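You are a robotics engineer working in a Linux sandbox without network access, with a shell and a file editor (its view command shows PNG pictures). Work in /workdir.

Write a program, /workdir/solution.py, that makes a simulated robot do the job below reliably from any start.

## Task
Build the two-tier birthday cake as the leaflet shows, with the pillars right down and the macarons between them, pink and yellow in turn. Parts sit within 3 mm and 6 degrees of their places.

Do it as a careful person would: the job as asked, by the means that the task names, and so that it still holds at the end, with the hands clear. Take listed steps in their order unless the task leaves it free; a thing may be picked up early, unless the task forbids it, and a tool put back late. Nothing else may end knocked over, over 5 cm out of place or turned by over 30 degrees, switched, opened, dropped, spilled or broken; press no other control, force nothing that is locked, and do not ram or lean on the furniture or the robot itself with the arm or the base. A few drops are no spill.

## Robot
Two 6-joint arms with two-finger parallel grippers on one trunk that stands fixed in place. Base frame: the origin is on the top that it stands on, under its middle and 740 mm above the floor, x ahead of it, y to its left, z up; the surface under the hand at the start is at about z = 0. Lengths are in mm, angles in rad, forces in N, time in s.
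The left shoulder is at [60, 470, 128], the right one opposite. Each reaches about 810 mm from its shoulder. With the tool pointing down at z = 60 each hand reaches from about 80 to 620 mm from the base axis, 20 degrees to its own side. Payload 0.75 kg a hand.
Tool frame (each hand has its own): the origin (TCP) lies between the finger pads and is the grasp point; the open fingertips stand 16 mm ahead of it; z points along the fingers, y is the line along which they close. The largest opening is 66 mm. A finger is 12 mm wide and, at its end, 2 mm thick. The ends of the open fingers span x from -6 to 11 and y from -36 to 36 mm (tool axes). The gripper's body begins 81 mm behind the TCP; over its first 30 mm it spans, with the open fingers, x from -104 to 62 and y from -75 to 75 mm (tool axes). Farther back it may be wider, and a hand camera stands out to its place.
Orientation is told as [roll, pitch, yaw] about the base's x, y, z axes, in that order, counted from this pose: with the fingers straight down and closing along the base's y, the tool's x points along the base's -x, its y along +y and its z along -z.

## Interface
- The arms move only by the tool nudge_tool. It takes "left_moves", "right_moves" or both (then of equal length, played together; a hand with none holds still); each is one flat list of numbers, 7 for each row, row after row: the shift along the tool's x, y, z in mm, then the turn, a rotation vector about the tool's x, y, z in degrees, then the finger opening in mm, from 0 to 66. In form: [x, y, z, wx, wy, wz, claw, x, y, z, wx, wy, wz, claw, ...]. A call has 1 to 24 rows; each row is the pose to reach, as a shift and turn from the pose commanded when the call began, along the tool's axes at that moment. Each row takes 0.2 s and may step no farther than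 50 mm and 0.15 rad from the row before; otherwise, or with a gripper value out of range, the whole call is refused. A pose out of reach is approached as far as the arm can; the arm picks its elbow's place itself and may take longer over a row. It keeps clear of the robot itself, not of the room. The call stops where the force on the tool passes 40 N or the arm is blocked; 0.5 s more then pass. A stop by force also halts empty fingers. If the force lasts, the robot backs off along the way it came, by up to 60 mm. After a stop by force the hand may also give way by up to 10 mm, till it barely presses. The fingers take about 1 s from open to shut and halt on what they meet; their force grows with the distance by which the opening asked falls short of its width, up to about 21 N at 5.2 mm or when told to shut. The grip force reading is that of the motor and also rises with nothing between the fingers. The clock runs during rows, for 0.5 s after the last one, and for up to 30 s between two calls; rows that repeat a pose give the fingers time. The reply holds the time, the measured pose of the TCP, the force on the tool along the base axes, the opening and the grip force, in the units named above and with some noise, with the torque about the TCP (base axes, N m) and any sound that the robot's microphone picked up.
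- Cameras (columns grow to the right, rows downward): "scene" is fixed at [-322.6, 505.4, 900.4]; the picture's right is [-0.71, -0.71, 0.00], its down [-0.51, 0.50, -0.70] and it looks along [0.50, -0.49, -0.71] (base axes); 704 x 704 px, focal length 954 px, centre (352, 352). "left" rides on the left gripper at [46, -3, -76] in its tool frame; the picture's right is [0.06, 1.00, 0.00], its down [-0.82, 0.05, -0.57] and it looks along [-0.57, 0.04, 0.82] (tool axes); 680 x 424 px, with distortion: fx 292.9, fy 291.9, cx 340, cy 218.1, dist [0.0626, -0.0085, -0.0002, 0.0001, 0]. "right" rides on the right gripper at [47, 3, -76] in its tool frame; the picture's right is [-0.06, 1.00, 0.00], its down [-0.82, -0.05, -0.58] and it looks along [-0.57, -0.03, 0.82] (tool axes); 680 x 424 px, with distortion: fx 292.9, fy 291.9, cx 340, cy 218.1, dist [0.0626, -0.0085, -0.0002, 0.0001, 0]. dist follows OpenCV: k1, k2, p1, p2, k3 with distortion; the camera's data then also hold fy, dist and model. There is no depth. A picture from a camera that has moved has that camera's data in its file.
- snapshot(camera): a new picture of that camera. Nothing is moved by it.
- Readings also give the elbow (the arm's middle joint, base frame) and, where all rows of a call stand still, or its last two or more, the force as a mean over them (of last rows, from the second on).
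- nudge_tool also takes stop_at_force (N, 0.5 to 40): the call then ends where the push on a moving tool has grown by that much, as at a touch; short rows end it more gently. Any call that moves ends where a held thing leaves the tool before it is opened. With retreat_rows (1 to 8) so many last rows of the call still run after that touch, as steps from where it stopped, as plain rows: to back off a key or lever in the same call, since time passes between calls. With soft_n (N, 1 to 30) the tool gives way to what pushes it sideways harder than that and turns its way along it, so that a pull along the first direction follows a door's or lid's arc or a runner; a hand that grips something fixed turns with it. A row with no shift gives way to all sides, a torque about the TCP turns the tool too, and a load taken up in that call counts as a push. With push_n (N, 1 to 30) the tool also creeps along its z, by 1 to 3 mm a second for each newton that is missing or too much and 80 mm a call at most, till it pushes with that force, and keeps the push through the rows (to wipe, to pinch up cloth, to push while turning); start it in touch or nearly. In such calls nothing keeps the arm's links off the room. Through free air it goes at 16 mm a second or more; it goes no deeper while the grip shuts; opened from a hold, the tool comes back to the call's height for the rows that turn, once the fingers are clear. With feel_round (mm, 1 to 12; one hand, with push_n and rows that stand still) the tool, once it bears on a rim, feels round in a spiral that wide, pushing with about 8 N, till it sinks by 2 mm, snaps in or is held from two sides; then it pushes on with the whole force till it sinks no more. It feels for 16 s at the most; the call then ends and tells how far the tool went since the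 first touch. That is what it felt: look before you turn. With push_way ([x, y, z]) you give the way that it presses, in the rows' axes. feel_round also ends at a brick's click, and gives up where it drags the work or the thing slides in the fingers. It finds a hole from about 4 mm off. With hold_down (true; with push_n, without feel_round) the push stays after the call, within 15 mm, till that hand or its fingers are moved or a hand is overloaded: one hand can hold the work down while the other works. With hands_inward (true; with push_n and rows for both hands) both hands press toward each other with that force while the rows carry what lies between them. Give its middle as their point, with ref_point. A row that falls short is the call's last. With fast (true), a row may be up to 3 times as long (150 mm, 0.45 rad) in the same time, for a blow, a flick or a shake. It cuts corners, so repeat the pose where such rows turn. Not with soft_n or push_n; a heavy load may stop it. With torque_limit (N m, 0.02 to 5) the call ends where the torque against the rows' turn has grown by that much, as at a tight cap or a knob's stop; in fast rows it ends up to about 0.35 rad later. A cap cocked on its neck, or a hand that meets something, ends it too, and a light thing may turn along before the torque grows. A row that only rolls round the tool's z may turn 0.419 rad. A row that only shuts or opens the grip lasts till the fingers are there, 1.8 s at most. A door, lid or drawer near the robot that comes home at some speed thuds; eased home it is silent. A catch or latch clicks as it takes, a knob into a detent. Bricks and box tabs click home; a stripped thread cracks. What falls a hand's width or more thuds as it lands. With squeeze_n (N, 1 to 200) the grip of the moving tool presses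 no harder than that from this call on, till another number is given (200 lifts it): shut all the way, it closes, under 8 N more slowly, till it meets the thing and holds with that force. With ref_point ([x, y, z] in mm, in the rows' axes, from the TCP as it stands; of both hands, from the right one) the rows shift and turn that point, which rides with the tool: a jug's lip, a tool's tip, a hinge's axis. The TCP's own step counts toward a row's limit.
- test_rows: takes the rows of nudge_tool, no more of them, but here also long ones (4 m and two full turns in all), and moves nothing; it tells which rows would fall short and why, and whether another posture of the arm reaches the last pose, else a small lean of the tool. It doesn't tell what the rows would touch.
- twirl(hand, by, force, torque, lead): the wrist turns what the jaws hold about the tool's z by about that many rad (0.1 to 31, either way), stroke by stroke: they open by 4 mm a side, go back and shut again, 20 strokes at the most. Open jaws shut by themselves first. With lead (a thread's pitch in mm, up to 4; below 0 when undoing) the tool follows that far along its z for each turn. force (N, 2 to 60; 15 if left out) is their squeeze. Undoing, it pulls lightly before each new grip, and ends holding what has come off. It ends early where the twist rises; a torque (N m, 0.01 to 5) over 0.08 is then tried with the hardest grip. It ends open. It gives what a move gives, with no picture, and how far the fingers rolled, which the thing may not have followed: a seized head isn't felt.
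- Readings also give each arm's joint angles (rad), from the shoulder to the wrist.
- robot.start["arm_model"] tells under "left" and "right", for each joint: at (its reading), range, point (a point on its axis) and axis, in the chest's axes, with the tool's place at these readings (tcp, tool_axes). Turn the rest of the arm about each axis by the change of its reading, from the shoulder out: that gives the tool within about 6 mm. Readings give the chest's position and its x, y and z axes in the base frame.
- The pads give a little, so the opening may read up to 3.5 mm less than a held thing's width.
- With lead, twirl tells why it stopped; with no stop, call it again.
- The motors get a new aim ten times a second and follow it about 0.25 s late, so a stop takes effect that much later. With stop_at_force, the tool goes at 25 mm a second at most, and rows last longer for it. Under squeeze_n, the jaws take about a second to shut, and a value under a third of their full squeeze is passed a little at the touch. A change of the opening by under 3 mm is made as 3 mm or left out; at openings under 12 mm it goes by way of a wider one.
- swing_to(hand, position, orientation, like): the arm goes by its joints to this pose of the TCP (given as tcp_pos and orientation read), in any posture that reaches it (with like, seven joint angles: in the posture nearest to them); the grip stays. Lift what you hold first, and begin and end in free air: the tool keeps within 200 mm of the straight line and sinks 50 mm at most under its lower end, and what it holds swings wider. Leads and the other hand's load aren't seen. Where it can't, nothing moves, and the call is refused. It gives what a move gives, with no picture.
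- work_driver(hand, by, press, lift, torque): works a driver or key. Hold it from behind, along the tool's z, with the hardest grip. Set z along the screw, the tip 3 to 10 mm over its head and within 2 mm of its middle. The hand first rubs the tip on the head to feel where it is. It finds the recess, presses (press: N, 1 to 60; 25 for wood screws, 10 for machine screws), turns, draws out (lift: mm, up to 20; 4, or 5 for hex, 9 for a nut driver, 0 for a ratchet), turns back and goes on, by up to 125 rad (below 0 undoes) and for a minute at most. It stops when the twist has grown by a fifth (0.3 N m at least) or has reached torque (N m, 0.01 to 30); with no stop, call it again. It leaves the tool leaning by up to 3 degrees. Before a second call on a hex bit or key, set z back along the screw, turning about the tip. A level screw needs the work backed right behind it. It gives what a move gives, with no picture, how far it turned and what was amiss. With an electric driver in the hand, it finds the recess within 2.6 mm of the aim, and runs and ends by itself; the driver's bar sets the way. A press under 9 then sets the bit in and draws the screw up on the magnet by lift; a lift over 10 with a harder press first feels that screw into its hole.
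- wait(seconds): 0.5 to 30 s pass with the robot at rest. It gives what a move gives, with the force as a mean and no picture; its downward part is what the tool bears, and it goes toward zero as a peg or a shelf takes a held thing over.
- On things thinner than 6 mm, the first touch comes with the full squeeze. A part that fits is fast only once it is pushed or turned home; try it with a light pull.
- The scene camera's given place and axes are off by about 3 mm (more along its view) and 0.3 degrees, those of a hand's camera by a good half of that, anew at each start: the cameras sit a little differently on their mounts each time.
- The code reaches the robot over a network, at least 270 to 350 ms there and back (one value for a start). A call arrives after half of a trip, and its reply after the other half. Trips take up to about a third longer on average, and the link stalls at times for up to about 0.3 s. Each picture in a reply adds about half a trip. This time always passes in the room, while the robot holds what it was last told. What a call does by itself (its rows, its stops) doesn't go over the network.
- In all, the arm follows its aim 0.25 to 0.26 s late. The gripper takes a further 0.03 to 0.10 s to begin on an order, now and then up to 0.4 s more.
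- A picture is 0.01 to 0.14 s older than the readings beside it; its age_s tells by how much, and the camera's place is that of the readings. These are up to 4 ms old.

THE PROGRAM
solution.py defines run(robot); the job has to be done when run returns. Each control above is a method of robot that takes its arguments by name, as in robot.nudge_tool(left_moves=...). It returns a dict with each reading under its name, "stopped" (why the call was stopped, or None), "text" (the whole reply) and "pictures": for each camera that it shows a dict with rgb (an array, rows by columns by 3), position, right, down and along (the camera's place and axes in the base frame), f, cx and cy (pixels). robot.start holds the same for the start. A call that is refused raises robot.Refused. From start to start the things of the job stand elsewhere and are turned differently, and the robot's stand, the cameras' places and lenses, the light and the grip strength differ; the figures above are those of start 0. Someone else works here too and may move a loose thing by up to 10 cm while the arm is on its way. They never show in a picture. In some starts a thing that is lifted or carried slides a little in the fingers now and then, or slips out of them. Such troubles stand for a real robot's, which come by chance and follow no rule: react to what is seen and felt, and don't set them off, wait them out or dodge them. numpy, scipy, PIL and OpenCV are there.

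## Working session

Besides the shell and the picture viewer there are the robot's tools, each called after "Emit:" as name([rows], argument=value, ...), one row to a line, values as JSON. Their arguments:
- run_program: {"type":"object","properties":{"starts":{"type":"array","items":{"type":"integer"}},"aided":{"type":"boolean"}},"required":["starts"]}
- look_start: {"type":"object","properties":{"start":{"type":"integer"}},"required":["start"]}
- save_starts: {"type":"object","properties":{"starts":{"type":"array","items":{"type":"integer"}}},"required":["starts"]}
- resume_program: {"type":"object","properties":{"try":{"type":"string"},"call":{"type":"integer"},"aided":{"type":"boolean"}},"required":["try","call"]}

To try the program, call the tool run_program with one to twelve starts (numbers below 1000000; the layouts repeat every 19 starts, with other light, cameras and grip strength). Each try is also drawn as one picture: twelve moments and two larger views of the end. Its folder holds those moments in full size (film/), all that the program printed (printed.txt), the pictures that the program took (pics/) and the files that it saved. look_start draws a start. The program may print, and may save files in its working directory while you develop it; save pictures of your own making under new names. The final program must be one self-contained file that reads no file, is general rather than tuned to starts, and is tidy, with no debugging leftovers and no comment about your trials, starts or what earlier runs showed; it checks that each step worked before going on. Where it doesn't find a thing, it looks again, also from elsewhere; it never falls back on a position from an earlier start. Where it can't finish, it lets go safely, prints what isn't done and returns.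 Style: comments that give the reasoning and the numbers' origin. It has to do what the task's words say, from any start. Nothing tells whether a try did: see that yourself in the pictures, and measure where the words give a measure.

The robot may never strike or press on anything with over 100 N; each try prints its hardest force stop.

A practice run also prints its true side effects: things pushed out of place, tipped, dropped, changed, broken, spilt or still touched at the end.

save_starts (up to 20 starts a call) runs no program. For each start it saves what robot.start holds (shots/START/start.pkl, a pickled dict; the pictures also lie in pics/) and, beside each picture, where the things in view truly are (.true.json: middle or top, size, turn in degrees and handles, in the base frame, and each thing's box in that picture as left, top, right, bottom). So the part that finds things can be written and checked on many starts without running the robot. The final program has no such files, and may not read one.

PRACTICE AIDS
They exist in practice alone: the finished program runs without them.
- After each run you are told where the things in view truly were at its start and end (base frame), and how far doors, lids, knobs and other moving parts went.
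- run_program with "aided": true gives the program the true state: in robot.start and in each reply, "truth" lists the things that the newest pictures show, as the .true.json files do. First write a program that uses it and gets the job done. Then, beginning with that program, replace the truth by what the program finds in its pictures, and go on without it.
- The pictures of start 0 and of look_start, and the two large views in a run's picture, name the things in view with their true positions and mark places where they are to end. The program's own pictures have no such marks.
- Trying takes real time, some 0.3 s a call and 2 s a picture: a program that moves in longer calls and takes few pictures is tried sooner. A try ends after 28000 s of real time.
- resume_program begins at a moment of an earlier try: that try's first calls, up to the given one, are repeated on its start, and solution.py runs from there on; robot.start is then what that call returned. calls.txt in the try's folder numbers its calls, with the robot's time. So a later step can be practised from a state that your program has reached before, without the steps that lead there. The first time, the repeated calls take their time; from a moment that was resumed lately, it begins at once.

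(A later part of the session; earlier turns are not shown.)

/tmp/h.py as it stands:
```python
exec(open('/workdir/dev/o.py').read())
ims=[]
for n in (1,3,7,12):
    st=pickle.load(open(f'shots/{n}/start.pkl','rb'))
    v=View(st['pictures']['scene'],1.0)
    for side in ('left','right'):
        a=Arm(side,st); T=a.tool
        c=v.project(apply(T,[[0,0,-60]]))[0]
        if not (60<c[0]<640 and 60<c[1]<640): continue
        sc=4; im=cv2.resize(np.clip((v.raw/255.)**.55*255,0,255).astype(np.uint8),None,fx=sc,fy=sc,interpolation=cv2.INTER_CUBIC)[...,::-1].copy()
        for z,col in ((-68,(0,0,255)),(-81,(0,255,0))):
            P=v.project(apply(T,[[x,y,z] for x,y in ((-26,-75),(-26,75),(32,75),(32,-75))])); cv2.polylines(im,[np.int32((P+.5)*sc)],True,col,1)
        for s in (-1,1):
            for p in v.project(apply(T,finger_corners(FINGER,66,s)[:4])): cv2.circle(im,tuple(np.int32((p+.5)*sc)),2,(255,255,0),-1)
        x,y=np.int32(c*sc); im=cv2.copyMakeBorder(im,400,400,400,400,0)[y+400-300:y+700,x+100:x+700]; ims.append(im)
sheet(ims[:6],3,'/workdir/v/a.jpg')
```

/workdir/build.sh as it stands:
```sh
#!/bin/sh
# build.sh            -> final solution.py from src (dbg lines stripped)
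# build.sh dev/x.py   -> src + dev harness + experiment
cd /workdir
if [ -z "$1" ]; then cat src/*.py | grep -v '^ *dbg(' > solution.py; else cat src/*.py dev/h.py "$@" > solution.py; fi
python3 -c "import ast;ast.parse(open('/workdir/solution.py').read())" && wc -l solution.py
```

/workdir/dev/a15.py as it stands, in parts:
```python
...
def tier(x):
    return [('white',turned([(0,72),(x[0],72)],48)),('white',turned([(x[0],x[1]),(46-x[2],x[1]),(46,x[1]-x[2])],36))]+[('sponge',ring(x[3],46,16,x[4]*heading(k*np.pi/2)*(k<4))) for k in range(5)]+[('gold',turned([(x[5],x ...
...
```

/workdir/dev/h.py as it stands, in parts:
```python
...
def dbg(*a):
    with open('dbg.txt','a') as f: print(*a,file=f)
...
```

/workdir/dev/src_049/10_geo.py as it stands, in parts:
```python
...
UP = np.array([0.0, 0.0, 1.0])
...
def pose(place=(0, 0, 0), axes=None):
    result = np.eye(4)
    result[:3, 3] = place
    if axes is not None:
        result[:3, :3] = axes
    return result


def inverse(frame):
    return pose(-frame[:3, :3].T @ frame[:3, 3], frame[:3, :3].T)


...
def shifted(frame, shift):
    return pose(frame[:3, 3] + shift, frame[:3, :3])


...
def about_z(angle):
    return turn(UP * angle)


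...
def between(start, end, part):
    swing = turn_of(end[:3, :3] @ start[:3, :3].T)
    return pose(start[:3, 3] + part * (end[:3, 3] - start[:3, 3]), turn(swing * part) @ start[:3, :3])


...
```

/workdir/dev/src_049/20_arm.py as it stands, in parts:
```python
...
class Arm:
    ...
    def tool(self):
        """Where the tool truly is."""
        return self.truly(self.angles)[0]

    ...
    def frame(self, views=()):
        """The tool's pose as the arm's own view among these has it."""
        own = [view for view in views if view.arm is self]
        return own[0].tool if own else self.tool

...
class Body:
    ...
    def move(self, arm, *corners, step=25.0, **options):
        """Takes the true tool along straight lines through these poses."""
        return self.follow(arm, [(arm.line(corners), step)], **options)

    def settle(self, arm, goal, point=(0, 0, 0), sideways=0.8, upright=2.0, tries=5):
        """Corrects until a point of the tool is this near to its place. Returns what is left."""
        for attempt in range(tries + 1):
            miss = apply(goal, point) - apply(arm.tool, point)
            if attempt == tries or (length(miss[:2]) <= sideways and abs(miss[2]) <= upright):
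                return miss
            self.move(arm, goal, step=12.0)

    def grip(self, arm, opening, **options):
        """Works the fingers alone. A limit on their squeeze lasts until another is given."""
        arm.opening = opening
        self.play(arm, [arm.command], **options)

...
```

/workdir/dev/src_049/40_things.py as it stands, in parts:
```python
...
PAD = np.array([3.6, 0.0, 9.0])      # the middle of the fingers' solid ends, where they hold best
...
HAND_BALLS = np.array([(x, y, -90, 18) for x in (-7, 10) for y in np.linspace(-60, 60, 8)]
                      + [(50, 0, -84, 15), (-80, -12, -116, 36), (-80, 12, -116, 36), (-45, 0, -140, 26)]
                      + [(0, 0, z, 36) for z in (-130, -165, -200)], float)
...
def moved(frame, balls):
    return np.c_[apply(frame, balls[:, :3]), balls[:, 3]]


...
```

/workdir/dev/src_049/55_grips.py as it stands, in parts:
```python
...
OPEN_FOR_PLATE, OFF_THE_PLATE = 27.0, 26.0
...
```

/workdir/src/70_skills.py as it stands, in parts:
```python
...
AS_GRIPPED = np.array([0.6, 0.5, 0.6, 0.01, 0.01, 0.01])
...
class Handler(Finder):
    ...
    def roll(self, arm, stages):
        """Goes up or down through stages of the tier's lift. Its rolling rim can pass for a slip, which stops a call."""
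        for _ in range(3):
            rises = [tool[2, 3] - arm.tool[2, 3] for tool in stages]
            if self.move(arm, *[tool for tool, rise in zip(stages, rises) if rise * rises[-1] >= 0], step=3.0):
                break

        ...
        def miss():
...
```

```bash
cd /workdir && for s in 95 100 85 86 87 88 89 90 91; do echo "## $s $(grep 'strength right' runs/059_start$s/dbg.txt)"; grep -E 'TRACE (pick|back|trouble)|SETBACK' runs/059_start$s/dbg.txt | python3 -c "
import sys,re
for l in sys.stdin:
    l=re.sub(r'\b\d+:','',l.strip()).replace('TRACE ','')
    w=l.split()
    if w[0]=='back': print('      back',' '.join(w[-2:]))
    else: print(' '.join(w[:-5]).replace('|L','L'),'..',w[-1])
"; done; grep -E 'POS|SWITCH' runs/055_start95/dbg.txt | cut -c1-150 | head -60
```

```text
## 95 strength right 19.7
pick L1.0 12.5/2.3 12.5/2.1 L1.5 12.5/2.0 L2.0 12.5/1.8 L2.5 12.5/1.6 12.5/1.7 11.8/1.4 11.8/1.4 12.0/2.1 12.0/1.7 12.0/2.1 12.0/1.7 12.2/2.1 12.2/2.7 L3.0 12.2/3.0 L3.5 12.2/2.6 13.0/4.3 L4.0 12.7/3.8 L4.5 12.7/4.1 L5.0 12.7/4.4 L5.5 12.7/4.1 .. 13.9/7.3
      back 14.2/7.4 10.8/4.0
pick L1.0 13.2/1.0 13.2/0.0 L1.5 11.3/2.9 L2.0 11.3/2.0 L2.5 11.3/2.3 11.3/2.6 L3.0 11.0/2.1 11.0/1.4 10.8/1.7 10.8/1.1 11.0/1.4 11.3/2.8 L3.5 11.0/2.1 11.3/2.3 11.5/3.4 L4.0 11.5/2.8 11.8/3.2 12.5/5.6 L4.5 12.5/5.6 L5.0 12.5/5.6 L5.5 12.5/5.4 .. 12.7/6.7
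      back 12.7/6.0 10.3/3.4
pick L1.0 12.0/2.6 11.8/1.5 L1.5 11.5/0.8 L2.0 11.5/1.6 L2.5 10.1/2.1 10.3/3.3 L3.0 10.1/3.2 L3.5 10.1/3.6 L4.0 10.3/2.7 10.1/2.9 10.1/3.1 10.1/3.0 10.3/3.1 10.6/4.1 L4.5 10.6/4.0 L5.0 10.6/3.5 10.6/4.3 L5.5 10.6/4.1 11.0/4.9 11.5/6.2 11.8/7.4 .. 12.0/7.4
      back 12.0/7.2 10.3/4.1
## 100 strength right 24.4
pick L1.0 12.0/2.5 11.5/1.8 L1.5 11.8/3.1 L2.0 11.8/2.4 L2.5 11.8/2.8 10.8/3.1 L3.0 10.8/2.4 10.8/2.0 10.9/2.4 10.8/2.5 10.9/3.0 L3.5 10.8/2.0 10.9/2.8 11.1/3.3 L4.0 11.1/3.0 11.2/4.2 L4.5 11.2/3.8 L5.0 11.2/3.9 11.7/4.7 L5.5 11.7/5.7 12.0/5.9 .. 12.2/6.8
      back 12.2/7.3 10.3/4.5
pick L1.0 11.8/2.7 11.8/2.4 L1.5 11.8/1.8 L2.0 11.8/1.8 L2.5 11.7/2.4 11.8/2.0 10.3/0.8 10.7/2.6 L3.0 10.3/2.2 10.3/2.0 10.5/2.8 L3.5 10.5/1.9 10.7/3.6 L4.0 10.7/2.7 10.8/3.2 10.9/4.3 L4.5 10.9/4.1 L5.0 10.9/4.4 L5.5 10.9/4.0 11.2/5.5 11.8/7.4 .. 11.8/7.1
      back 11.8/6.9 10.0/4.8
pick L1.0 10.3/3.0 10.7/3.3 L1.5 10.7/3.1 L2.0 10.7/3.7 L2.5 10.7/2.9 10.5/3.1 L3.0 10.3/2.1 10.3/2.6 L3.5 10.3/2.1 10.3/2.1 10.2/2.3 10.3/2.8 10.7/3.4 L4.0 10.5/2.7 10.8/4.0 L4.5 10.7/4.0 L5.0 10.8/4.0 10.8/3.7 11.2/5.2 L5.5 11.1/4.9 11.8/7.1 .. 11.8/6.8
      back 11.8/7.0 9.9/4.8
## 85 strength right 19.9
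pick L1.0 12.1/2.3 12.1/2.2 L1.5 12.1/2.1 L2.0 12.1/2.1 L2.5 12.1/2.1 11.7/1.9 10.5/4.1 L3.0 10.5/3.6 L3.5 10.1/3.4 L4.0 10.5/3.2 10.5/3.8 L4.5 10.1/3.3 10.1/2.6 10.5/4.1 L5.0 10.5/3.2 10.5/3.8 10.9/4.5 L5.5 10.9/4.8 10.9/4.5 10.9/5.1 11.7/7.2 .. 11.7/6.8
      back 11.7/7.4 10.5/3.7
trouble L1.0 12.1/2.5 12.1/3.0 L1.5 12.1/2.6 L2.0 12.1/2.0 L2.5 12.1/2.5 11.7/2.0 11.7/1.5 11.7/1.5 11.3/1.0 11.7/1.4 11.7/1.9 12.1/2.0 11.7/1.9 12.1/2.6 L3.0 12.1/2.7 L3.5 12.1/2.7 12.5/3.8 L4.0 12.5/3.8 L4.5 12.5/3.8 L5.0 12.5/4.2 L5.5 12.5/4.0 .. 17.2/7.8
!!! SETBACK 1 the top .. well
pick L5.5 17.2/6.6 17.2/7.4 10.9/3.6 L1.0 9.0/14.3 7.8/11.4 L1.5 7.4/10.4 L2.0 7.0/9.8 L2.5 7.0/9.4 7.0/9.2 L3.0 7.0/10.4 L3.5 5.9/2.2 6.6/4.1 L4.0 6.6/4.8 L4.5 6.6/4.9 L5.0 6.6/5.1 L5.5 6.6/4.2 6.6/5.0 7.0/6.5 7.4/6.4 7.4/6.8 8.2/6.8 8.6/9.1 9.8/6.3 10.1/7.5 .. 10.5/7.3
      back 10.5/7.3 8.6/5.2
## 86 strength right 23.9
pick L1.0 12.1/2.7 11.9/2.6 L1.5 11.9/2.5 L2.0 11.9/2.5 L2.5 11.9/2.6 11.9/1.5 11.4/1.5 11.2/1.7 11.0/1.6 11.2/2.0 11.2/2.2 L3.0 11.2/1.8 11.4/3.0 L3.5 11.4/2.5 11.7/3.0 L4.0 11.7/2.7 12.1/4.5 L4.5 11.9/4.0 L5.0 11.9/4.1 L5.5 11.9/3.5 12.5/5.4 .. 12.8/6.9
      back 12.8/7.2 10.6/3.8
pick L1.0 13.0/1.4 13.0/1.1 L1.5 13.0/1.9 L2.0 13.0/2.2 L2.5 9.9/20.6 10.1/3.5 L3.0 10.1/3.4 L3.5 10.1/3.4 L4.0 10.3/4.0 L4.5 10.3/4.3 L5.0 10.1/3.4 10.1/3.0 10.1/2.9 10.1/3.3 10.3/4.2 L5.5 10.1/3.1 10.3/3.7 10.6/5.0 10.8/5.2 11.2/7.1 11.4/7.6 .. 11.4/8.1
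      back 11.4/7.7 10.3/4.1
pick L1.0 11.9/2.5 11.9/1.6 L1.5 11.9/2.1 L2.0 11.9/1.8 L2.5 11.4/1.7 11.4/2.1 11.4/2.3 L3.0 11.4/1.7 11.4/1.1 11.2/1.8 11.2/1.8 11.4/2.0 11.7/2.2 11.7/3.0 L3.5 11.7/2.9 12.1/4.5 L4.0 12.1/4.1 L4.5 12.1/4.5 L5.0 12.1/3.7 12.5/5.4 L5.5 12.5/5.9 .. 13.0/6.7
      back 13.0/6.7 10.8/3.7
## 87 strength right 21.7
pick L1.0 11.9/2.9 11.6/1.6 L1.5 11.6/1.5 L2.0 11.6/1.5 L2.5 11.1/2.4 11.2/2.0 11.2/2.2 L3.0 11.2/2.5 11.1/2.4 11.0/1.3 11.1/1.7 11.2/1.9 11.6/3.0 L3.5 11.4/2.0 11.6/3.3 L4.0 11.6/3.6 L4.5 11.6/3.4 11.7/4.0 L5.0 11.7/3.6 12.2/5.7 L5.5 12.2/5.4 .. 12.7/6.9
      back 12.7/6.7 10.6/3.3
pick L1.0 10.6/1.6 11.2/3.0 L1.5 11.1/1.9 L2.0 11.1/2.5 L2.5 11.1/2.0 11.1/2.4 L3.0 11.2/3.0 L3.5 11.1/2.3 11.1/1.8 10.9/0.5 11.0/2.0 11.0/1.7 11.2/2.5 11.2/2.8 11.6/4.0 L4.0 11.4/3.1 11.8/4.6 L4.5 11.7/4.7 L5.0 11.7/4.1 L5.5 11.7/4.4 12.1/5.9 .. 12.7/7.3
      back 12.7/6.9 10.6/4.1
pick L1.0 12.7/1.9 12.7/1.6 L1.5 12.7/1.8 L2.0 12.7/1.8 L2.5 12.7/1.6 12.7/2.2 L3.0 11.1/2.1 11.1/2.3 10.8/1.5 10.9/1.9 11.0/2.0 11.0/1.8 11.2/2.7 L3.5 11.2/2.8 11.6/3.7 L4.0 11.4/2.9 11.8/4.7 L4.5 11.7/5.0 L5.0 11.7/4.4 L5.5 11.7/4.2 12.2/6.6 .. 12.7/6.9
      back 12.7/7.2 10.6/4.3
## 88 strength right 24.5
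pick L1.0 10.4/2.1 10.6/2.1 L1.5 10.6/2.7 L2.0 10.6/2.0 L2.5 10.4/2.3 10.6/2.8 L3.0 10.6/2.4 10.6/2.1 10.6/2.8 L3.5 10.6/2.7 10.6/2.9 10.6/2.7 10.8/3.2 L4.0 10.8/3.7 L4.5 10.8/2.9 10.8/3.7 L5.0 10.8/3.4 11.0/4.0 11.6/5.5 L5.5 11.6/5.4 12.0/6.6 .. 12.0/6.3
      back 12.0/6.5 10.1/4.8
pick L1.0 11.8/1.1 11.6/1.5 L1.5 11.4/1.7 L2.0 9.7/2.5 L2.5 9.9/3.5 9.7/3.2 L3.0 9.7/3.6 L3.5 9.9/4.1 L4.0 9.7/3.1 9.9/3.1 9.7/3.3 9.9/3.5 L4.5 9.7/3.0 9.7/3.4 10.1/4.5 L5.0 10.1/3.9 10.3/4.7 L5.5 10.1/4.7 10.3/5.5 10.6/6.6 10.8/6.9 .. 10.8/6.8
      back 11.0/7.4 9.9/3.8
pick L1.0 9.7/1.2 10.1/3.1 L1.5 10.1/3.5 L2.0 10.1/3.3 L2.5 10.1/2.8 10.1/3.3 L3.0 10.1/2.6 L3.5 10.1/3.1 L4.0 10.1/3.1 9.9/2.4 9.9/2.9 10.1/3.2 10.1/3.2 10.3/3.8 L4.5 10.1/3.0 10.4/4.3 L5.0 10.3/4.1 L5.5 10.3/4.2 10.6/5.4 10.8/5.9 11.2/7.1 .. 11.4/8.6
      back 11.4/7.3 10.1/3.6
## 89 strength right 23.6
pick L1.0 11.5/2.5 11.3/1.6 L1.5 11.0/1.4 L2.0 11.0/1.8 L2.5 8.9/1.9 9.6/4.7 L3.0 9.4/4.2 L3.5 9.4/4.4 L4.0 9.4/3.5 L4.5 9.4/4.7 L5.0 9.4/4.5 L5.5 9.4/4.3 9.1/6.5 8.9/6.6 8.9/5.4 8.9/6.6 9.1/6.9 9.4/8.0 9.8/7.2 9.8/7.8 9.8/7.3 .. 9.8/8.0
      back 9.8/7.7 9.1/5.6
pick L1.0 7.4/21.9 6.5/3.8 L1.5 6.7/3.8 L2.0 6.7/3.0 L2.5 6.7/4.2 7.0/5.2 L3.0 7.0/4.4 L3.5 7.0/5.1 L4.0 7.0/5.1 L4.5 7.2/5.0 L5.0 7.2/5.7 L5.5 7.0/4.5 7.2/5.0 7.2/4.2 7.2/5.4 7.2/6.1 7.2/5.6 7.7/7.4 7.7/6.6 7.7/7.0 7.7/8.1 .. 7.7/7.3
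      back 7.7/7.1 7.2/4.7
pick L1.0 7.2/11.2 5.5/3.6 L1.5 5.8/3.7 L2.0 5.8/3.1 L2.5 6.2/4.4 6.0/3.2 L3.0 6.2/3.4 L3.5 6.0/3.6 L4.0 6.0/3.9 L4.5 6.0/3.0 6.2/4.5 L5.0 6.0/4.0 6.0/3.7 6.0/4.1 L5.5 6.0/2.6 6.5/3.9 6.7/5.5 7.0/5.8 7.7/5.1 7.9/5.7 8.9/7.5 .. 8.9/7.0
      back 8.9/7.4 7.0/5.0
## 90 strength right 18.8
pick L1.0 11.9/2.1 11.5/1.1 L1.5 11.5/1.7 L2.0 11.5/1.5 L2.5 11.5/1.4 11.2/1.9 11.2/1.6 11.2/1.9 11.2/1.6 11.2/1.4 11.5/2.2 L3.0 11.2/2.1 11.5/2.6 L3.5 11.5/2.4 11.5/2.6 11.9/3.0 L4.0 11.9/3.3 12.6/4.8 L4.5 12.2/4.8 L5.0 12.2/5.0 L5.5 12.2/5.0 .. 13.0/6.7
      back 13.0/6.4 10.4/4.2
pick L1.0 12.2/2.4 12.2/2.3 L1.5 11.9/1.2 L2.0 11.9/1.2 L2.5 11.5/2.1 11.5/2.4 L3.0 11.5/1.5 11.5/1.6 11.5/2.2 11.2/0.9 11.5/1.4 11.5/2.1 11.9/2.5 11.9/2.8 L3.5 11.5/2.6 12.2/3.4 L4.0 11.9/2.9 12.6/4.7 L4.5 12.6/4.0 L5.0 12.6/4.7 L5.5 12.6/4.5 .. 13.3/6.5
      back 13.3/6.2 10.8/4.2
pick L1.0 11.2/2.0 11.2/2.2 L1.5 11.2/1.4 L2.0 11.2/0.9 L2.5 9.0/12.1 8.3/9.3 L3.0 7.9/9.0 L3.5 7.9/8.7 L4.0 7.9/8.5 L4.5 7.9/8.3 L5.0 7.9/9.0 L5.5 7.9/8.8 6.5/17.0 6.5/8.4 6.5/6.7 6.5/7.2 7.2/6.5 7.2/6.9 7.2/6.5 7.2/6.6 7.2/6.1 .. 7.2/6.5
      back 7.2/6.1 7.2/6.3
## 91 strength right 25.6
pick L1.0 11.6/2.7 11.3/2.1 L1.5 11.3/1.8 L2.0 11.0/0.8 L2.5 9.0/2.4 9.6/3.5 L3.0 9.6/4.5 L3.5 9.6/4.8 L4.0 9.6/3.9 L4.5 9.6/4.5 L5.0 9.6/4.4 L5.5 9.6/4.7 9.0/6.3 9.0/6.7 8.7/5.6 9.0/7.2 9.3/7.2 9.3/8.0 9.9/8.2 9.9/7.9 9.9/8.0 .. 10.1/7.3
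      back 10.4/7.0 9.9/5.9
pick L1.0 11.6/2.4 11.6/2.0 L1.5 11.9/2.8 L2.0 11.6/2.2 L2.5 11.6/2.4 11.0/2.4 L3.0 11.0/2.0 11.0/2.2 11.0/1.8 10.7/2.7 L3.5 10.7/2.1 10.7/2.4 10.7/2.7 11.0/3.1 L4.0 11.0/3.7 L4.5 11.0/3.8 L5.0 11.0/3.2 11.3/3.9 11.3/4.8 L5.5 11.3/4.1 11.9/6.6 .. 12.2/6.4
      back 12.8/7.7 10.7/4.3
pick L1.0 11.9/3.8 11.6/2.5 L1.5 11.3/1.9 L2.0 11.3/1.5 L2.5 11.3/1.2 11.0/2.9 L3.0 11.0/1.8 11.0/2.1 10.7/1.6 10.1/3.5 L3.5 9.9/2.3 10.1/3.3 L4.0 10.1/3.4 L4.5 9.9/3.3 10.1/3.7 L5.0 10.1/3.7 10.4/4.3 L5.5 10.4/3.7 10.7/4.2 11.0/6.3 11.3/7.2 .. 11.3/7.3
      back 11.3/6.8 10.1/3.6
POS n 1 sq 200 from 27 to 13.0 1.10:(13.0 0.0) 2.50:(13.0 0.1) 3.80:(13.0 0.0) [298.0, -273.0, 69.0] 0
POS n 3 sq 200 from 27 to 13.0 1.50:(13.0 0.1) 3.00:(13.0 0.1) 4.40:(13.0 0.4) [298.0, -273.0, 69.0] 0
POS n 4 sq 200 from 27 to 13.0 1.70:(13.2 0.0) 3.10:(13.2 0.2) 4.40:(13.2 0.5) [298.0, -273.0, 69.0] 0
POS n 5 sq 200 from 27 to 13.0 1.90:(13.4 0.4) 3.30:(13.4 0.4) 4.80:(13.4 0.0) [298.0, -273.0, 69.0] 0
POS n 1 sq 200 from 27 to 12.0 1.10:(12.5 1.1) 2.50:(12.5 0.2) 3.90:(12.5 0.2) [298.0, -273.0, 69.0] 0
POS n 3 sq 200 from 27 to 12.0 1.40:(12.5 0.5) 2.80:(12.5 0.6) 4.20:(12.5 0.4) [299.0, -273.0, 69.0] 0
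POS n 4 sq 200 from 27 to 12.0 1.70:(12.2 1.4) 3.10:(12.2 1.4) 4.40:(12.2 1.4) [299.0, -273.0, 69.0] 0
POS n 5 sq 200 from 27 to 12.0 1.90:(12.5 0.2) 3.20:(12.5 0.4) 4.60:(12.5 0.4) [299.0, -273.0, 69.0] 0
POS n 1 sq 200 from 27 to 11.5 1.60:(12.2 2.8) 3.00:(12.2 2.0) 4.30:(12.2 2.3) [299.0, -273.0, 69.0] 0
POS n 3 sq 200 from 27 to 11.5 1.60:(12.2 2.5) 2.90:(12.2 1.9) 4.30:(12.2 2.6) [299.0, -274.0, 69.0] 0
POS n 4 sq 200 from 27 to 11.5 1.70:(12.2 2.6) 3.10:(12.2 2.8) 4.50:(12.2 2.3) [299.0, -274.0, 69.0] 0
POS n 5 sq 200 from 27 to 11.5 1.90:(12.2 1.8) 3.30:(12.2 2.5) 4.60:(12.2 2.8) [299.0, -274.0, 69.0] 0
POS n 1 sq 200 from 27 to 11.0 1.70:(8.9 20.7) 3.20:(11.3 0.1) 4.60:(11.3 0.2) [298.0, -273.0, 70.0] 1
POS n 3 sq 200 from 27 to 11.0 1.50:(11.3 0.1) 2.80:(11.3 0.1) 4.20:(11.3 0.2) [298.0, -273.0, 70.0] 1
POS n 4 sq 200 from 27 to 11.0 2.00:(11.5 0.1) 3.60:(11.5 0.5) 5.00:(11.5 0.5) [299.0, -273.0, 70.0] 1
POS n 5 sq 200 from 27 to 11.0 1.90:(11.5 0.4) 3.40:(11.5 0.3) 4.80:(11.5 0.8) [299.0, -273.0, 70.0] 1
POS n 1 sq 200 from 27 to 10.5 1.10:(11.0 1.6) 2.50:(11.0 1.4) 3.90:(11.0 1.9) [299.0, -273.0, 70.0] 1
POS n 3 sq 200 from 27 to 10.5 1.50:(11.0 2.5) 3.00:(11.0 2.4) 4.40:(11.0 2.3) [299.0, -273.0, 70.0] 1
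POS n 4 sq 200 from 27 to 10.5 1.80:(11.0 1.8) 3.20:(11.0 2.1) 4.60:(11.0 2.1) [299.0, -273.0, 70.0] 1
POS n 5 sq 200 from 27 to 10.5 2.50:(7.4 24.8) 3.90:(10.3 0.5) 5.30:(10.6 0.3) [299.0, -273.0, 70.0] 2
POS n 1 sq 7 from 27 to 13.0 1.60:(14.4 0.1) 3.00:(14.4 0.0) 4.30:(14.4 0.2) [299.0, -273.0, 70.0] 2
POS n 3 sq 7 from 27 to 13.0 1.50:(14.9 0.1) 2.90:(12.0 0.0) 4.20:(12.0 0.2) [299.0, -273.0, 70.0] 2
POS n 4 sq 7 from 27 to 13.0 1.70:(14.9 0.1) 3.10:(12.0 0.3) 4.50:(12.0 0.1) [299.0, -273.0, 70.0] 2
POS n 5 sq 7 from 27 to 13.0 2.30:(12.2 0.1) 3.70:(12.2 0.0) 5.10:(12.0 0.3) [299.0, -273.0, 70.0] 2
POS n 1 sq 7 from 27 to 12.0 1.60:(13.0 0.0) 2.90:(13.0 0.0) 4.30:(13.0 0.0) [299.0, -273.0, 70.0] 2
POS n 3 sq 7 from 27 to 12.0 1.50:(12.0 0.2) 2.80:(12.0 0.0) 4.20:(12.0 0.0) [299.0, -273.0, 70.0] 2
POS n 4 sq 7 from 27 to 12.0 1.60:(12.0 0.1) 3.00:(12.0 0.1) 4.30:(12.0 0.1) [299.0, -273.0, 70.0] 2
POS n 5 sq 7 from 27 to 12.0 1.90:(12.0 0.2) 3.50:(12.0 0.1) 4.90:(12.0 0.0) [299.0, -273.0, 70.0] 2
POS n 1 sq 7 from 27 to 11.5 1.00:(18.0 0.0) 2.40:(12.0 0.0) 3.80:(12.0 0.0) [299.0, -273.0, 70.0] 2
POS n 3 sq 7 from 27 to 11.5 1.50:(12.0 0.1) 2.90:(12.0 0.1) 4.30:(12.0 0.1) [299.0, -273.0, 70.0] 2
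POS n 4 sq 7 from 27 to 11.5 1.70:(12.0 0.0) 3.10:(12.0 0.0) 4.50:(12.0 0.0) [299.0, -273.0, 70.0] 2
POS n 5 sq 7 from 27 to 11.5 2.00:(12.0 0.1) 3.40:(12.0 0.1) 4.70:(12.0 0.1) [299.0, -273.0, 70.0] 2
POS n 1 sq 7 from 27 to 11.0 1.60:(12.0 0.1) 3.00:(13.4 0.2) 4.30:(11.5 0.1) [299.0, -273.0, 70.0] 2
POS n 3 sq 7 from 27 to 11.0 1.40:(13.0 0.1) 2.90:(11.0 0.3) 4.20:(11.0 0.1) [299.0, -273.0, 70.0] 2
POS n 4 sq 7 from 27 to 11.0 1.70:(12.0 0.0) 3.10:(12.7 0.1) 4.40:(12.2 0.1) [299.0, -273.0, 70.0] 2
POS n 5 sq 7 from 27 to 11.0 1.90:(12.7 0.0) 3.30:(11.3 0.4) 4.70:(11.3 0.1) [299.0, -273.0, 70.0] 2
POS n 1 sq 7 from 27 to 10.5 1.60:(13.0 0.0) 2.90:(12.2 0.1) 4.30:(10.8 0.0) [299.0, -273.0, 70.0] 2
POS n 3 sq 7 from 27 to 10.5 1.40:(12.2 0.1) 2.80:(11.5 0.3) 4.20:(11.3 0.1) [299.0, -273.0, 70.0] 2
POS n 4 sq 7 from 27 to 10.5 1.70:(12.2 0.0) 3.00:(15.4 0.0) 4.50:(12.2 0.0) [299.0, -273.0, 70.0] 2
POS n 5 sq 7 from 27 to 10.5 2.00:(15.1 0.1) 3.40:(12.2 0.1) 4.80:(12.2 0.1) [299.0, -273.0, 70.0] 2
SWITCH 12.0 200 2.80:(9.1 1.6) 3.80:(9.4 1.3) | 5.40:(12.2 0.1) 6.50:(12.2 0.0) 7.50:(12.2 0.0) 8.60:(12.2 0.1)
SWITCH 12.0 7 2.80:(9.1 1.9) 3.80:(9.4 1.1) | 5.40:(12.2 0.1) 6.50:(12.2 0.0) 7.60:(12.2 0.1) 8.70:(12.2 0.0)
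SWITCH 11.5 200 2.80:(9.1 2.1) 4.40:(10.1 2.0) | 6.00:(11.5 0.1) 7.10:(11.5 0.1) 8.20:(11.5 0.1) 9.30:(11.5 0.2)
SWITCH 11.5 7 3.00:(8.2 15.7) 4.10:(7.0 13.0) | 5.40:(11.8 0.1) 6.40:(11.8 0.0) 7.60:(11.8 0.1) 8.70:(11.8 0.0)
SWITCH 11.0 200 2.20:(8.9 7.6) 3.30:(7.9 2.9) | 4.90:(11.3 0.1) 6.00:(11.3 0.0) 7.10:(11.3 0.0) 8.10:(11.3 0.0)
SWITCH 11.0 7 2.70:(8.9 2.0) 3.80:(8.9 1.4) | 5.50:(12.7 0.2) 7.10:(11.5 0.6) 8.30:(11.5 0.0) 9.40:(11.5 0.2)
SWITCH 10.5 200 2.20:(8.4 18.1) 3.30:(6.2 12.8) | 4.50:(10.1 0.3) 5.60:(10.1 0.1) 6.70:(10.1 0.6) 7.80:(10.1 0.3)
SWITCH 10.5 7 2.30:(8.2 20.7) 3.40:(8.2 2.8) | 5.10:(12.5 0.2) 6.80:(12.5 0.0) 8.00:(11.0 0.3) 9.00:(11.0 0.0)
```

```bash
cd /workdir && cat > dev/cyc.py <<'EOF'
def cycles(S,R,arm,tier,lift,modes):
    take=S.take; trace=[]
    def logged(reply):
        out=take(reply); trace.append('%.1f/%.1f%s'%(arm.read_gap,arm.squeeze,'!'*bool(reply['stopped']))); return out
    S.take=logged
    def centre(): return np.array(R.truth['small white cake'][0]['centre'])*[1,1,0]
    def hold():
        local=inverse(arm.tool)@tier.frame(); arm.held,arm.hold=tier,(local,AS_GRIPPED)
    c0=centre(); lift0=lift
    for mode in modes:
        op,at,lims=mode[:3]; dz=mode[3] if len(mode)>3 else 0
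        lift=[shifted(t,centre()-c0+UP*dz) for t in lift0]
        S.move(arm,lift[0],step=6.0); miss=S.settle(arm,lift[0],PAD,sideways=1.2,upright=1.5,tries=4); trace.clear()
        fine=[between(a,b,p) for a,b in zip(lift,lift[1:]) for p in (1/2,1)]
        S.grip(arm,op,squeeze_n=200); hold(); k=0
        for k,t in enumerate(fine):
            if k in (0,2): continue
            S.roll(arm,[t])
            if arm.squeeze>=at: break
        trace.append('k%d SW'%k)
        for lim in lims: S.grip(arm,0,squeeze_n=lim)
        trace.append('DN'); S.roll(arm,[t for t in lift[2:-1][::-1] if t[2,3]<arm.tool[2,3]-2] or [lift[2]]); S.grip(arm,0)
        trace.append('UP'); S.roll(arm,lift[3:]); S.grip(arm,0)
        trace.append('t%d DN'%R.truth['small white cake'][0]['tilt']); S.roll(arm,lift[-2:1:-1])
        dbg('CYC',mode,'dz %.1f'%-miss[2],' '.join(trace))
        arm.held=None; S.grip(arm,21,squeeze_n=200); S.move(arm,*lift[1::-1],step=4.0); S.grip(arm,OPEN_FOR_PLATE)
        t=R.truth['small white cake'][0]
        if t['tilt']>1: dbg('tilted',t['centre'],t['tilt'])
    S.take=take
EOF
sed -n '1,/^def variant/p' dev/e29.py | sed '$d' > dev/e32.py && cat dev/cyc.py >> dev/e32.py && cat >> dev/e32.py <<'EOF'
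def variant(S,R,arm,tier,lift,squeeze):
    cycles(S,R,arm,tier,lift,[(12.,4.,(3.,5.5))]*4+[(12.,4.,(5.5,))]*4+[(12.,2.5,(2.,4.,5.5))]*3+[(12.,2.5,(5.5,))]*3)
EOF
./build.sh dev/e32.py
```

```text
2349 solution.py
```

Emit:
resume_program(try="049_start95", call=316, aided=true)

```text
start 95: the program ran to its end; ended at 1234 s after 263 calls; force stops 0; side effects: tc upper broken; tc riser is still touched; picture: runs/060_start95/film.png
truly, at the start (base frame, mm): large blue cake middle [265.0, -46.0, 35.0], turned -90.0 degrees; white cake pillar middle [96.0, 230.0, 59.0], turned -125.0 degrees; white cake pillar middle [70.0, 193.0, 59.0], turned -125.0 degrees; white cake pillar middle [44.0, 156.0, 59.0], turned -125.0 degrees; pink macaron middle [67.0, -107.0, 11.0], turned -16.0 degrees; yellow macaron middle [204.0, -205.0, 11.0], turned -86.0 degrees; pink macaron middle [261.0, -478.0, 11.0], turned -76.0 degrees; yellow macaron middle [214.0, -386.0, 11.0], turned 76.0 degrees; small white cake middle [299.0, -274.0, 69.0], turned -106.0 degrees; red candle middle [327.0, 275.0, 45.0], turned -64.0 degrees; red candle middle [345.0, 239.0, 45.0], turned -64.0 degrees; red candle middle [380.0, 167.0, 45.0], turned -64.0 degrees; red candle middle [398.0, 131.0, 45.0], turned -64.0 degrees; gold star topper middle [211.0, 407.0, 6.0], turned 178.0 degrees; steel riser ring middle [299.0, -274.0, 25.0], turned -106.0 degrees; cake leaflet middle [552.0, -142.0, 133.0], turned -93.0 degrees
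truly, at the end (base frame, mm): large blue cake middle [265.0, -46.0, 35.0], turned -90.0 degrees; white cake pillar middle [304.0, -86.0, 67.0], turned -45.0 degrees; white cake pillar middle [225.0, -86.0, 67.0], turned -62.0 degrees; white cake pillar middle [225.0, -7.0, 67.0], turned -30.0 degrees; pink macaron middle [265.0, -118.0, 81.0], turned -106.0 degrees; yellow macaron middle [336.0, -47.0, 81.0], turned 94.0 degrees; pink macaron middle [266.0, 26.0, 81.0], turned -77.0 degrees; yellow macaron middle [194.0, -46.0, 81.0], turned -179.0 degrees; small white cake middle [365.0, -238.0, 54.0], turned -81.0 degrees; red candle middle [327.0, 275.0, 45.0], turned -64.0 degrees; red candle middle [345.0, 239.0, 45.0], turned -64.0 degrees; red candle middle [380.0, 167.0, 45.0], turned -64.0 degrees; red candle middle [398.0, 131.0, 45.0], turned -64.0 degrees; gold star topper middle [211.0, 407.0, 6.0], turned 178.0 degrees; steel riser ring middle [305.0, -274.0, 25.0], turned -99.0 degrees; cake leaflet middle [552.0, -142.0, 133.0], turned -93.0 degrees
```

```bash
cd /workdir; grep -v '~~' runs/060_start95/dbg.txt | cut -c1-260
```

```text
      fit001 top tier 0.80
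around [ 0.3  -1.05  1.31] TRUE [299.0, -274.0, 69.0] tilt 0 yaw -106.0 est-true [-0.5 -0.6  4. ]
CYC (12.0, 4.0, (3.0, 5.5)) dz -0.7 12.2/1.4 12.2/0.5 12.5/1.2 12.5/1.5 12.7/1.6 13.4/3.6 13.7/7.2 k7 SW 14.2/4.0 14.2/4.2 DN 10.8/4.5 10.8/3.4 UP 12.5/6.8 12.5/7.6 t7 DN 10.3/3.5
CYC (12.0, 4.0, (3.0, 5.5)) dz 0.5 12.7/0.3 9.6/18.1 k1 SW 10.6/1.6 10.1/3.1 DN 10.1/4.8 9.8/4.8 UP 12.0/7.1 12.0/7.4 t6 DN 9.8/5.5
CYC (12.0, 4.0, (3.0, 5.5)) dz 0.4 12.0/0.8 12.0/1.1 12.2/1.8 12.2/1.1 12.5/2.2 13.0/4.0 k6 SW 13.0/3.5 12.5/5.1 DN 10.6/3.9 10.6/3.9 UP 14.9/6.3 14.9/6.4 t17 DN 10.8/4.2
CYC (12.0, 4.0, (3.0, 5.5)) dz -0.5 12.0/0.7 12.0/1.1 12.2/1.5 12.5/2.0 12.5/2.2 13.2/3.8 13.7/5.5 k7 SW 13.7/4.5 13.7/4.8 DN 9.6/7.9 9.6/8.4 UP 14.9/7.4 14.9/6.9 t18 DN 10.6/3.9
CYC (12.0, 4.0, (5.5,)) dz 0.4 12.7/0.5 12.7/0.5 12.7/0.4 12.5/0.4 12.5/0.4 9.4/16.6 k6 SW 10.8/5.0 DN 7.9/9.0 7.9/8.9 UP 8.6/11.3 8.6/10.9 t3 DN 7.7/9.1
tilted [301.0, -265.0, 71.0] 4
CYC (12.0, 4.0, (5.5,)) dz 0.2 12.0/0.1 11.8/0.5 12.0/0.1 12.0/0.4 12.0/0.6 12.0/1.3 12.7/2.4 13.7/5.0 k8 SW 13.7/5.0 DN 8.4/4.9 8.4/4.5 UP 10.3/6.9 12.5/6.9 12.5/6.6 t16 DN 8.4/3.8
tilted [305.0, -263.0, 71.0] 4
CYC (12.0, 4.0, (5.5,)) dz -0.9 12.0/0.7 11.8/0.0 11.8/0.0 11.8/0.8 12.0/1.0 12.2/1.7 12.7/3.1 13.7/5.3 k8 SW 13.7/5.4 DN 8.4/5.6 8.4/4.9 UP 12.0/6.4 12.0/7.1 t15 DN 8.9/3.2
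tilted [309.0, -262.0, 71.0] 4
CYC (12.0, 4.0, (5.5,)) dz 0.1 12.0/0.9 11.8/0.8 12.0/0.6 12.0/0.1 12.0/1.0 12.2/1.3 13.0/2.6 13.7/7.2 k8 SW 13.7/7.0 DN 8.6/4.6 8.6/4.7 UP 11.8/6.9 11.8/6.9 t14 DN 8.9/3.7
tilted [313.0, -261.0, 70.0] 4
CYC (12.0, 2.5, (2.0, 4.0, 5.5)) dz 0.3 12.2/1.3 11.8/0.2 12.0/0.2 12.0/0.2 12.0/0.7 12.5/2.0 13.0/3.4 k7 SW 13.0/2.4 13.0/2.8 12.0/4.9 DN 8.9/4.2 8.9/3.2 UP 12.2/7.3 12.2/7.0 t15 DN 8.9/3.7
tilted [317.0, -261.0, 70.0] 4
CYC (12.0, 2.5, (2.0, 4.0, 5.5)) dz -0.5 12.5/1.4 12.0/0.4 12.0/0.0 12.0/0.1 12.5/0.7 11.8/4.5 k6 SW 11.8/3.1 12.0/3.4 11.8/4.3 DN 9.1/3.5 9.1/3.2 UP 11.3/6.5 11.3/7.0 t12 DN 8.9/3.9
tilted [321.0, -261.0, 70.0] 4
CYC (12.0, 2.5, (2.0, 4.0, 5.5)) dz -0.3 12.5/1.3 12.0/0.0 12.0/0.5 12.0/0.8 12.2/1.2 12.5/1.9 13.2/3.1 k7 SW 13.2/3.2 13.2/3.0 12.5/6.0 DN 8.6/3.9 8.6/4.7 UP 11.8/7.0 11.8/6.9 t14 DN 8.9/4.3
tilted [325.0, -260.0, 70.0] 4
CYC (12.0, 2.5, (5.5,)) dz 10.4 9.4/0.0 11.3/0.1 12.2/0.5 12.2/0.3 12.0/0.6 12.5/1.9 13.2/4.1 k7 SW 13.2/3.4 DN 8.4/5.0 8.4/5.2 UP 12.0/6.3 12.0/6.1 t15 DN 8.6/4.2
tilted [330.0, -260.0, 69.0] 5
CYC (12.0, 2.5, (5.5,)) dz 10.4 9.4/0.1 11.5/0.0 12.2/0.1 12.2/0.4 12.2/1.3 12.5/2.5 k6 SW 11.8/4.5 DN 8.4/4.0 8.4/4.3 UP 12.5/6.3 12.5/6.2 t16 DN 8.9/4.2
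tilted [339.0, -258.0, 69.0] 15
   STOPPED stopped in row 24 (right hand): the held thing left the tool; the commanded pose is now the measured one 570
CYC (12.0, 2.5, (5.5,)) dz 11.2 10.1/0.1 11.5/0.1 12.2/0.0 12.2/0.1 13.0/2.4 13.2/3.2 k6 SW 13.2/3.3 DN 9.6/6.4 9.6/6.5 UP 0.0/0.0! 0.0/0.1 0.0/0.0 0.0/0.1 t30 DN 0.0/0.0
tilted [365.0, -238.0, 54.0] 30
```

```bash
cd /workdir && sed -n '/^FINGER/,/^def arm_balls/p' src/40_things.py | head -70; grep -n "RISER" src/40_things.py; grep -n "^PAD" src/*.py; cat dev/o.py | head -20
```

```text
FINGER = np.array([[16.6, -1.15, 8.55, -0.3, 1.7], [-19.4, -15.9, 15.8, 4.0, 17.2]])
FINGER_ROOT = np.array([[-19.4, -15.9, 15.8, 4.0, 17.2], [-40, -24.5, 24.5, 6.5, 29], [-68, -24.5, 28, 8, 30]])
FINGER_ROOM = np.array([[16.6, -2, 9, 0, 2], [0, -8.5, 15, 0, 9.5], [-20, -16, 25, 1, 17.5], [-40, -24, 34, 3, 27],
                        [-80, -22, 26, 5, 28]])
PAD = np.array([3.6, 0.0, 9.0])      # the middle of the fingers' solid ends, where they hold best

# The rest of a hand as balls (x, y, z, radius): its rail, its two cameras and its body.
HAND_BALLS = np.array([(x, y, -90, 18) for x in (-7, 10) for y in np.linspace(-60, 60, 8)]
                      + [(50, 0, -84, 15), (-80, -12, -116, 36), (-80, 12, -116, 36), (-45, 0, -140, 26)]
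                      + [(0, 0, z, 36) for z in (-130, -165, -200)], float)


def finger_corners(sections, opening, side):
    return np.array([(x, side * (opening / 2 + y), section[0])
                     for section in sections for x in section[1:3] for y in section[3:5]])


def finger_balls():
    """Balls of 1 mm on the skin of one shut finger, closer together near its end."""
    balls = []
    for z in (16, 12, 8, 4, 0, -5, -10, -16, -23, -31, -40, -50, -62, -75):
        low_x, high_x, low_y, high_y = (np.interp(-z, -FINGER_ROOM[:, 0], column) for column in FINGER_ROOM.T[1:])
        apart = 4.5 if z > -12 else 8.0
        xs = np.linspace(low_x + 1, high_x - 1, int((high_x - low_x) / apart) + 2)
        ys = np.linspace(low_y + 1, high_y - 1, int((high_y - low_y) / apart) + 2)
        balls += [(x, y, z, 1.0) for x in xs for y in ys if x in (xs[0], xs[-1]) or y in (ys[0], ys[-1])]
    return np.array(balls)


FINGER_BALLS = finger_balls()


def hand_balls(opening):
    finger = FINGER_BALLS + [0, opening / 2, 0, 0]
    return np.vstack([finger, finger * [1, -1, 1, 1], HAND_BALLS])


def arm_bodies(arm, own):
    """The corners of convex bodies that make up the arm, or in its own pictures just the fingers."""
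    tool, points, _ = arm.truly(arm.angles)
    bodies = [apply(tool, finger_corners(sections, arm.gap, side))
              for sections in (FINGER, FINGER_ROOT) for side in (-1, 1)]
    if not own:
        cube = cuboid(1, 1, -1, 1)
        bodies += [apply(tool, ball[:3] + cube * ball[3]) for ball in HAND_BALLS]
        bodies += [np.vstack([points[j] + 35 * cube, points[k] + 35 * cube]) for j, k in ((1, 2), (2, 4))]
    return bodies


def thing_balls(shape):
    """A carried thing as balls, in its own frame."""
    balls = []
    for seat, (half_x, half_y, rounding, half_height) in shape.solids:
        radius = min(rounding + half_y, 10)
        heights = np.linspace(-1, 1, int(half_height / radius) + 2) * max(half_height - radius, 0)
        spots = ring(rounding - radius, 0, 24) if rounding > radius else np.outer([-1, 0, 1], [max(half_x - radius, 0), 0, 0])
        balls += [(*apply(seat, spot + UP * height), radius) for spot in np.unique(spots, axis=0) for height in heights]
    return np.array(balls)


def moved(frame, balls):
    return np.c_[apply(frame, balls[:, :3]), balls[:, 3]]


def apart(one, other):
    """The clearance between two sets of balls."""
    return (cdist(one[:, :3], other[:, :3]) - one[:, 3:] - other[:, 3]).min()


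def arm_balls(arm, angles, opening, load=None):
9:RISER_TOP = 50.0
52:RISER = Shape("riser", [], [drum(39, 0, RISER_TOP)])
src/40_things.py:114:PAD = np.array([3.6, 0.0, 9.0])      # the middle of the fingers' solid ends, where they hold best
exec(open('/workdir/dev/dv.py').read()); fit=_fit
exec(open('/workdir/dev/w.py').read())
STARTS=(19,21,23,24,25,28,29,30,33,34,36,37)
dbg=print
def quiet():
    global dbg; dbg=lambda *a:None
def getsv(n):
    D=load(f'/workdir/runs/030_start{n}/sv.pkl')
    for v in D['views']+D['close']: v.balance(1.0)
    return D
def prep(n):
    D=getsv(n); V=D['views']; S=D['S']
    for arm in S.arms:
        own=[v for v in V if v.arm is arm]; g=CELLS[50:190:4,90:350:4]
        arm.gain=128/np.median(np.vstack([v.sample(v.project(g))[v.shows(v.project(g))] for v in own]),0)
        for v in V+D['close']:
            if v.arm is arm: v.balance(arm.gain)
    return D,V,S
def fingers(v):
    arm=v.arm; b=v.blocked.copy(); v.blocked[:]=0
```

```bash
cd /workdir && cat > dev/cyc2.py <<'EOF'
def cycles(S,R,arm,tier,lift,modes):
    take=S.take; trace=[]
    def logged(reply):
        out=take(reply); trace.append('%.1f/%.1f%s'%(arm.read_gap,arm.squeeze,'!'*bool(reply['stopped']))); return out
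    S.take=logged
    def true(): return R.truth['small white cake'][0]
    def centre(): return np.array(true()['centre'])*[1,1,0]
    c0=centre(); lift0=lift
    for mode in modes:
        phi,lims,step=mode[:3]
        lift=[shifted(t,centre()-c0) for t in lift0]
        def rolled(a): return lift[0]@pose(PAD*[.5,0,0],about_z(np.radians(a)))@pose(-PAD*[.5,0,0])
        S.move(arm,rolled(phi),step=8.0); miss=S.settle(arm,rolled(phi),PAD,sideways=1.2,upright=1.5,tries=4); trace.clear()
        S.grip(arm,0,squeeze_n=lims[0]); trace.append('t%d'%true()['tilt']); S.grip(arm,0)
        trace.append('UN')
        for k,lim in enumerate(lims[1:]):
            S.move(arm,rolled(phi*(1-(k+1)/len(lims[1:]))),step=step,squeeze_n=lim); trace.append('t%d'%true()['tilt'])
        S.grip(arm,0)
        dbg('CYC',mode,'dz %.1f'%-miss[2],' '.join(trace),true()['centre'],'low %.1f'%(moved(rolled(phi),HAND_BALLS)@[0,0,1,-1]).min())
        S.grip(arm,OPEN_FOR_PLATE,squeeze_n=200)
    S.take=take
EOF
sed -n '1,/^def variant/p' dev/e29.py | sed '$d' > dev/e33.py && cat dev/cyc2.py >> dev/e33.py && cat >> dev/e33.py <<'EOF'
def variant(S,R,arm,tier,lift,squeeze):
    cycles(S,R,arm,tier,lift,[(s*12,(3.5,4.,4.5,5.),2.) for s in (1,-1,1,-1)]+[(s*12,(4.5,4.5,5.,5.),2.) for s in (1,-1,1,-1)]+[(s*12,(2.5,3.5,4.5,5.),2.) for s in (1,-1,1,-1)]+[(s*8,(3.5,4.,5.),2.) for s in (1,-1,1,-1)]+[(s*12,(5.5,5.5,5.5),3.) for s in (1,-1,1,-1)])
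EOF
./build.sh dev/e33.py
```

```text
2341 solution.py
```

Emit:
resume_program(try="049_start95", call=316, aided=true)

```text
start 95: the program ran to its end; ended at 1002 s after 161 calls; force stops 0; side effects: tc upper broken; picture: runs/061_start95/film.png
truly, at the start (base frame, mm): large blue cake middle [265.0, -46.0, 35.0], turned -90.0 degrees; white cake pillar middle [96.0, 230.0, 59.0], turned -125.0 degrees; white cake pillar middle [70.0, 193.0, 59.0], turned -125.0 degrees; white cake pillar middle [44.0, 156.0, 59.0], turned -125.0 degrees; pink macaron middle [67.0, -107.0, 11.0], turned -16.0 degrees; yellow macaron middle [204.0, -205.0, 11.0], turned -86.0 degrees; pink macaron middle [261.0, -478.0, 11.0], turned -76.0 degrees; yellow macaron middle [214.0, -386.0, 11.0], turned 76.0 degrees; small white cake middle [299.0, -274.0, 69.0], turned -106.0 degrees; red candle middle [327.0, 275.0, 45.0], turned -64.0 degrees; red candle middle [345.0, 239.0, 45.0], turned -64.0 degrees; red candle middle [380.0, 167.0, 45.0], turned -64.0 degrees; red candle middle [398.0, 131.0, 45.0], turned -64.0 degrees; gold star topper middle [211.0, 407.0, 6.0], turned 178.0 degrees; steel riser ring middle [299.0, -274.0, 25.0], turned -106.0 degrees; cake leaflet middle [552.0, -142.0, 133.0], turned -93.0 degrees
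truly, at the end (base frame, mm): large blue cake middle [265.0, -46.0, 35.0], turned -90.0 degrees; white cake pillar middle [304.0, -86.0, 67.0], turned -45.0 degrees; white cake pillar middle [225.0, -86.0, 67.0], turned -62.0 degrees; white cake pillar middle [304.0, -6.0, 67.0], turned -45.0 degrees; white cake pillar middle [225.0, -7.0, 67.0], turned -30.0 degrees; pink macaron middle [265.0, -118.0, 81.0], turned -106.0 degrees; yellow macaron middle [336.0, -47.0, 81.0], turned 94.0 degrees; pink macaron middle [266.0, 26.0, 81.0], turned -77.0 degrees; yellow macaron middle [194.0, -46.0, 81.0], turned -179.0 degrees; small white cake middle [295.0, -250.0, 72.0], turned -105.0 degrees; red candle middle [327.0, 275.0, 45.0], turned -64.0 degrees; red candle middle [345.0, 239.0, 45.0], turned -64.0 degrees; red candle middle [380.0, 167.0, 45.0], turned -64.0 degrees; red candle middle [398.0, 131.0, 45.0], turned -64.0 degrees; gold star topper middle [211.0, 407.0, 6.0], turned 178.0 degrees; steel riser ring middle [302.0, -275.0, 25.0], turned -107.0 degrees
```

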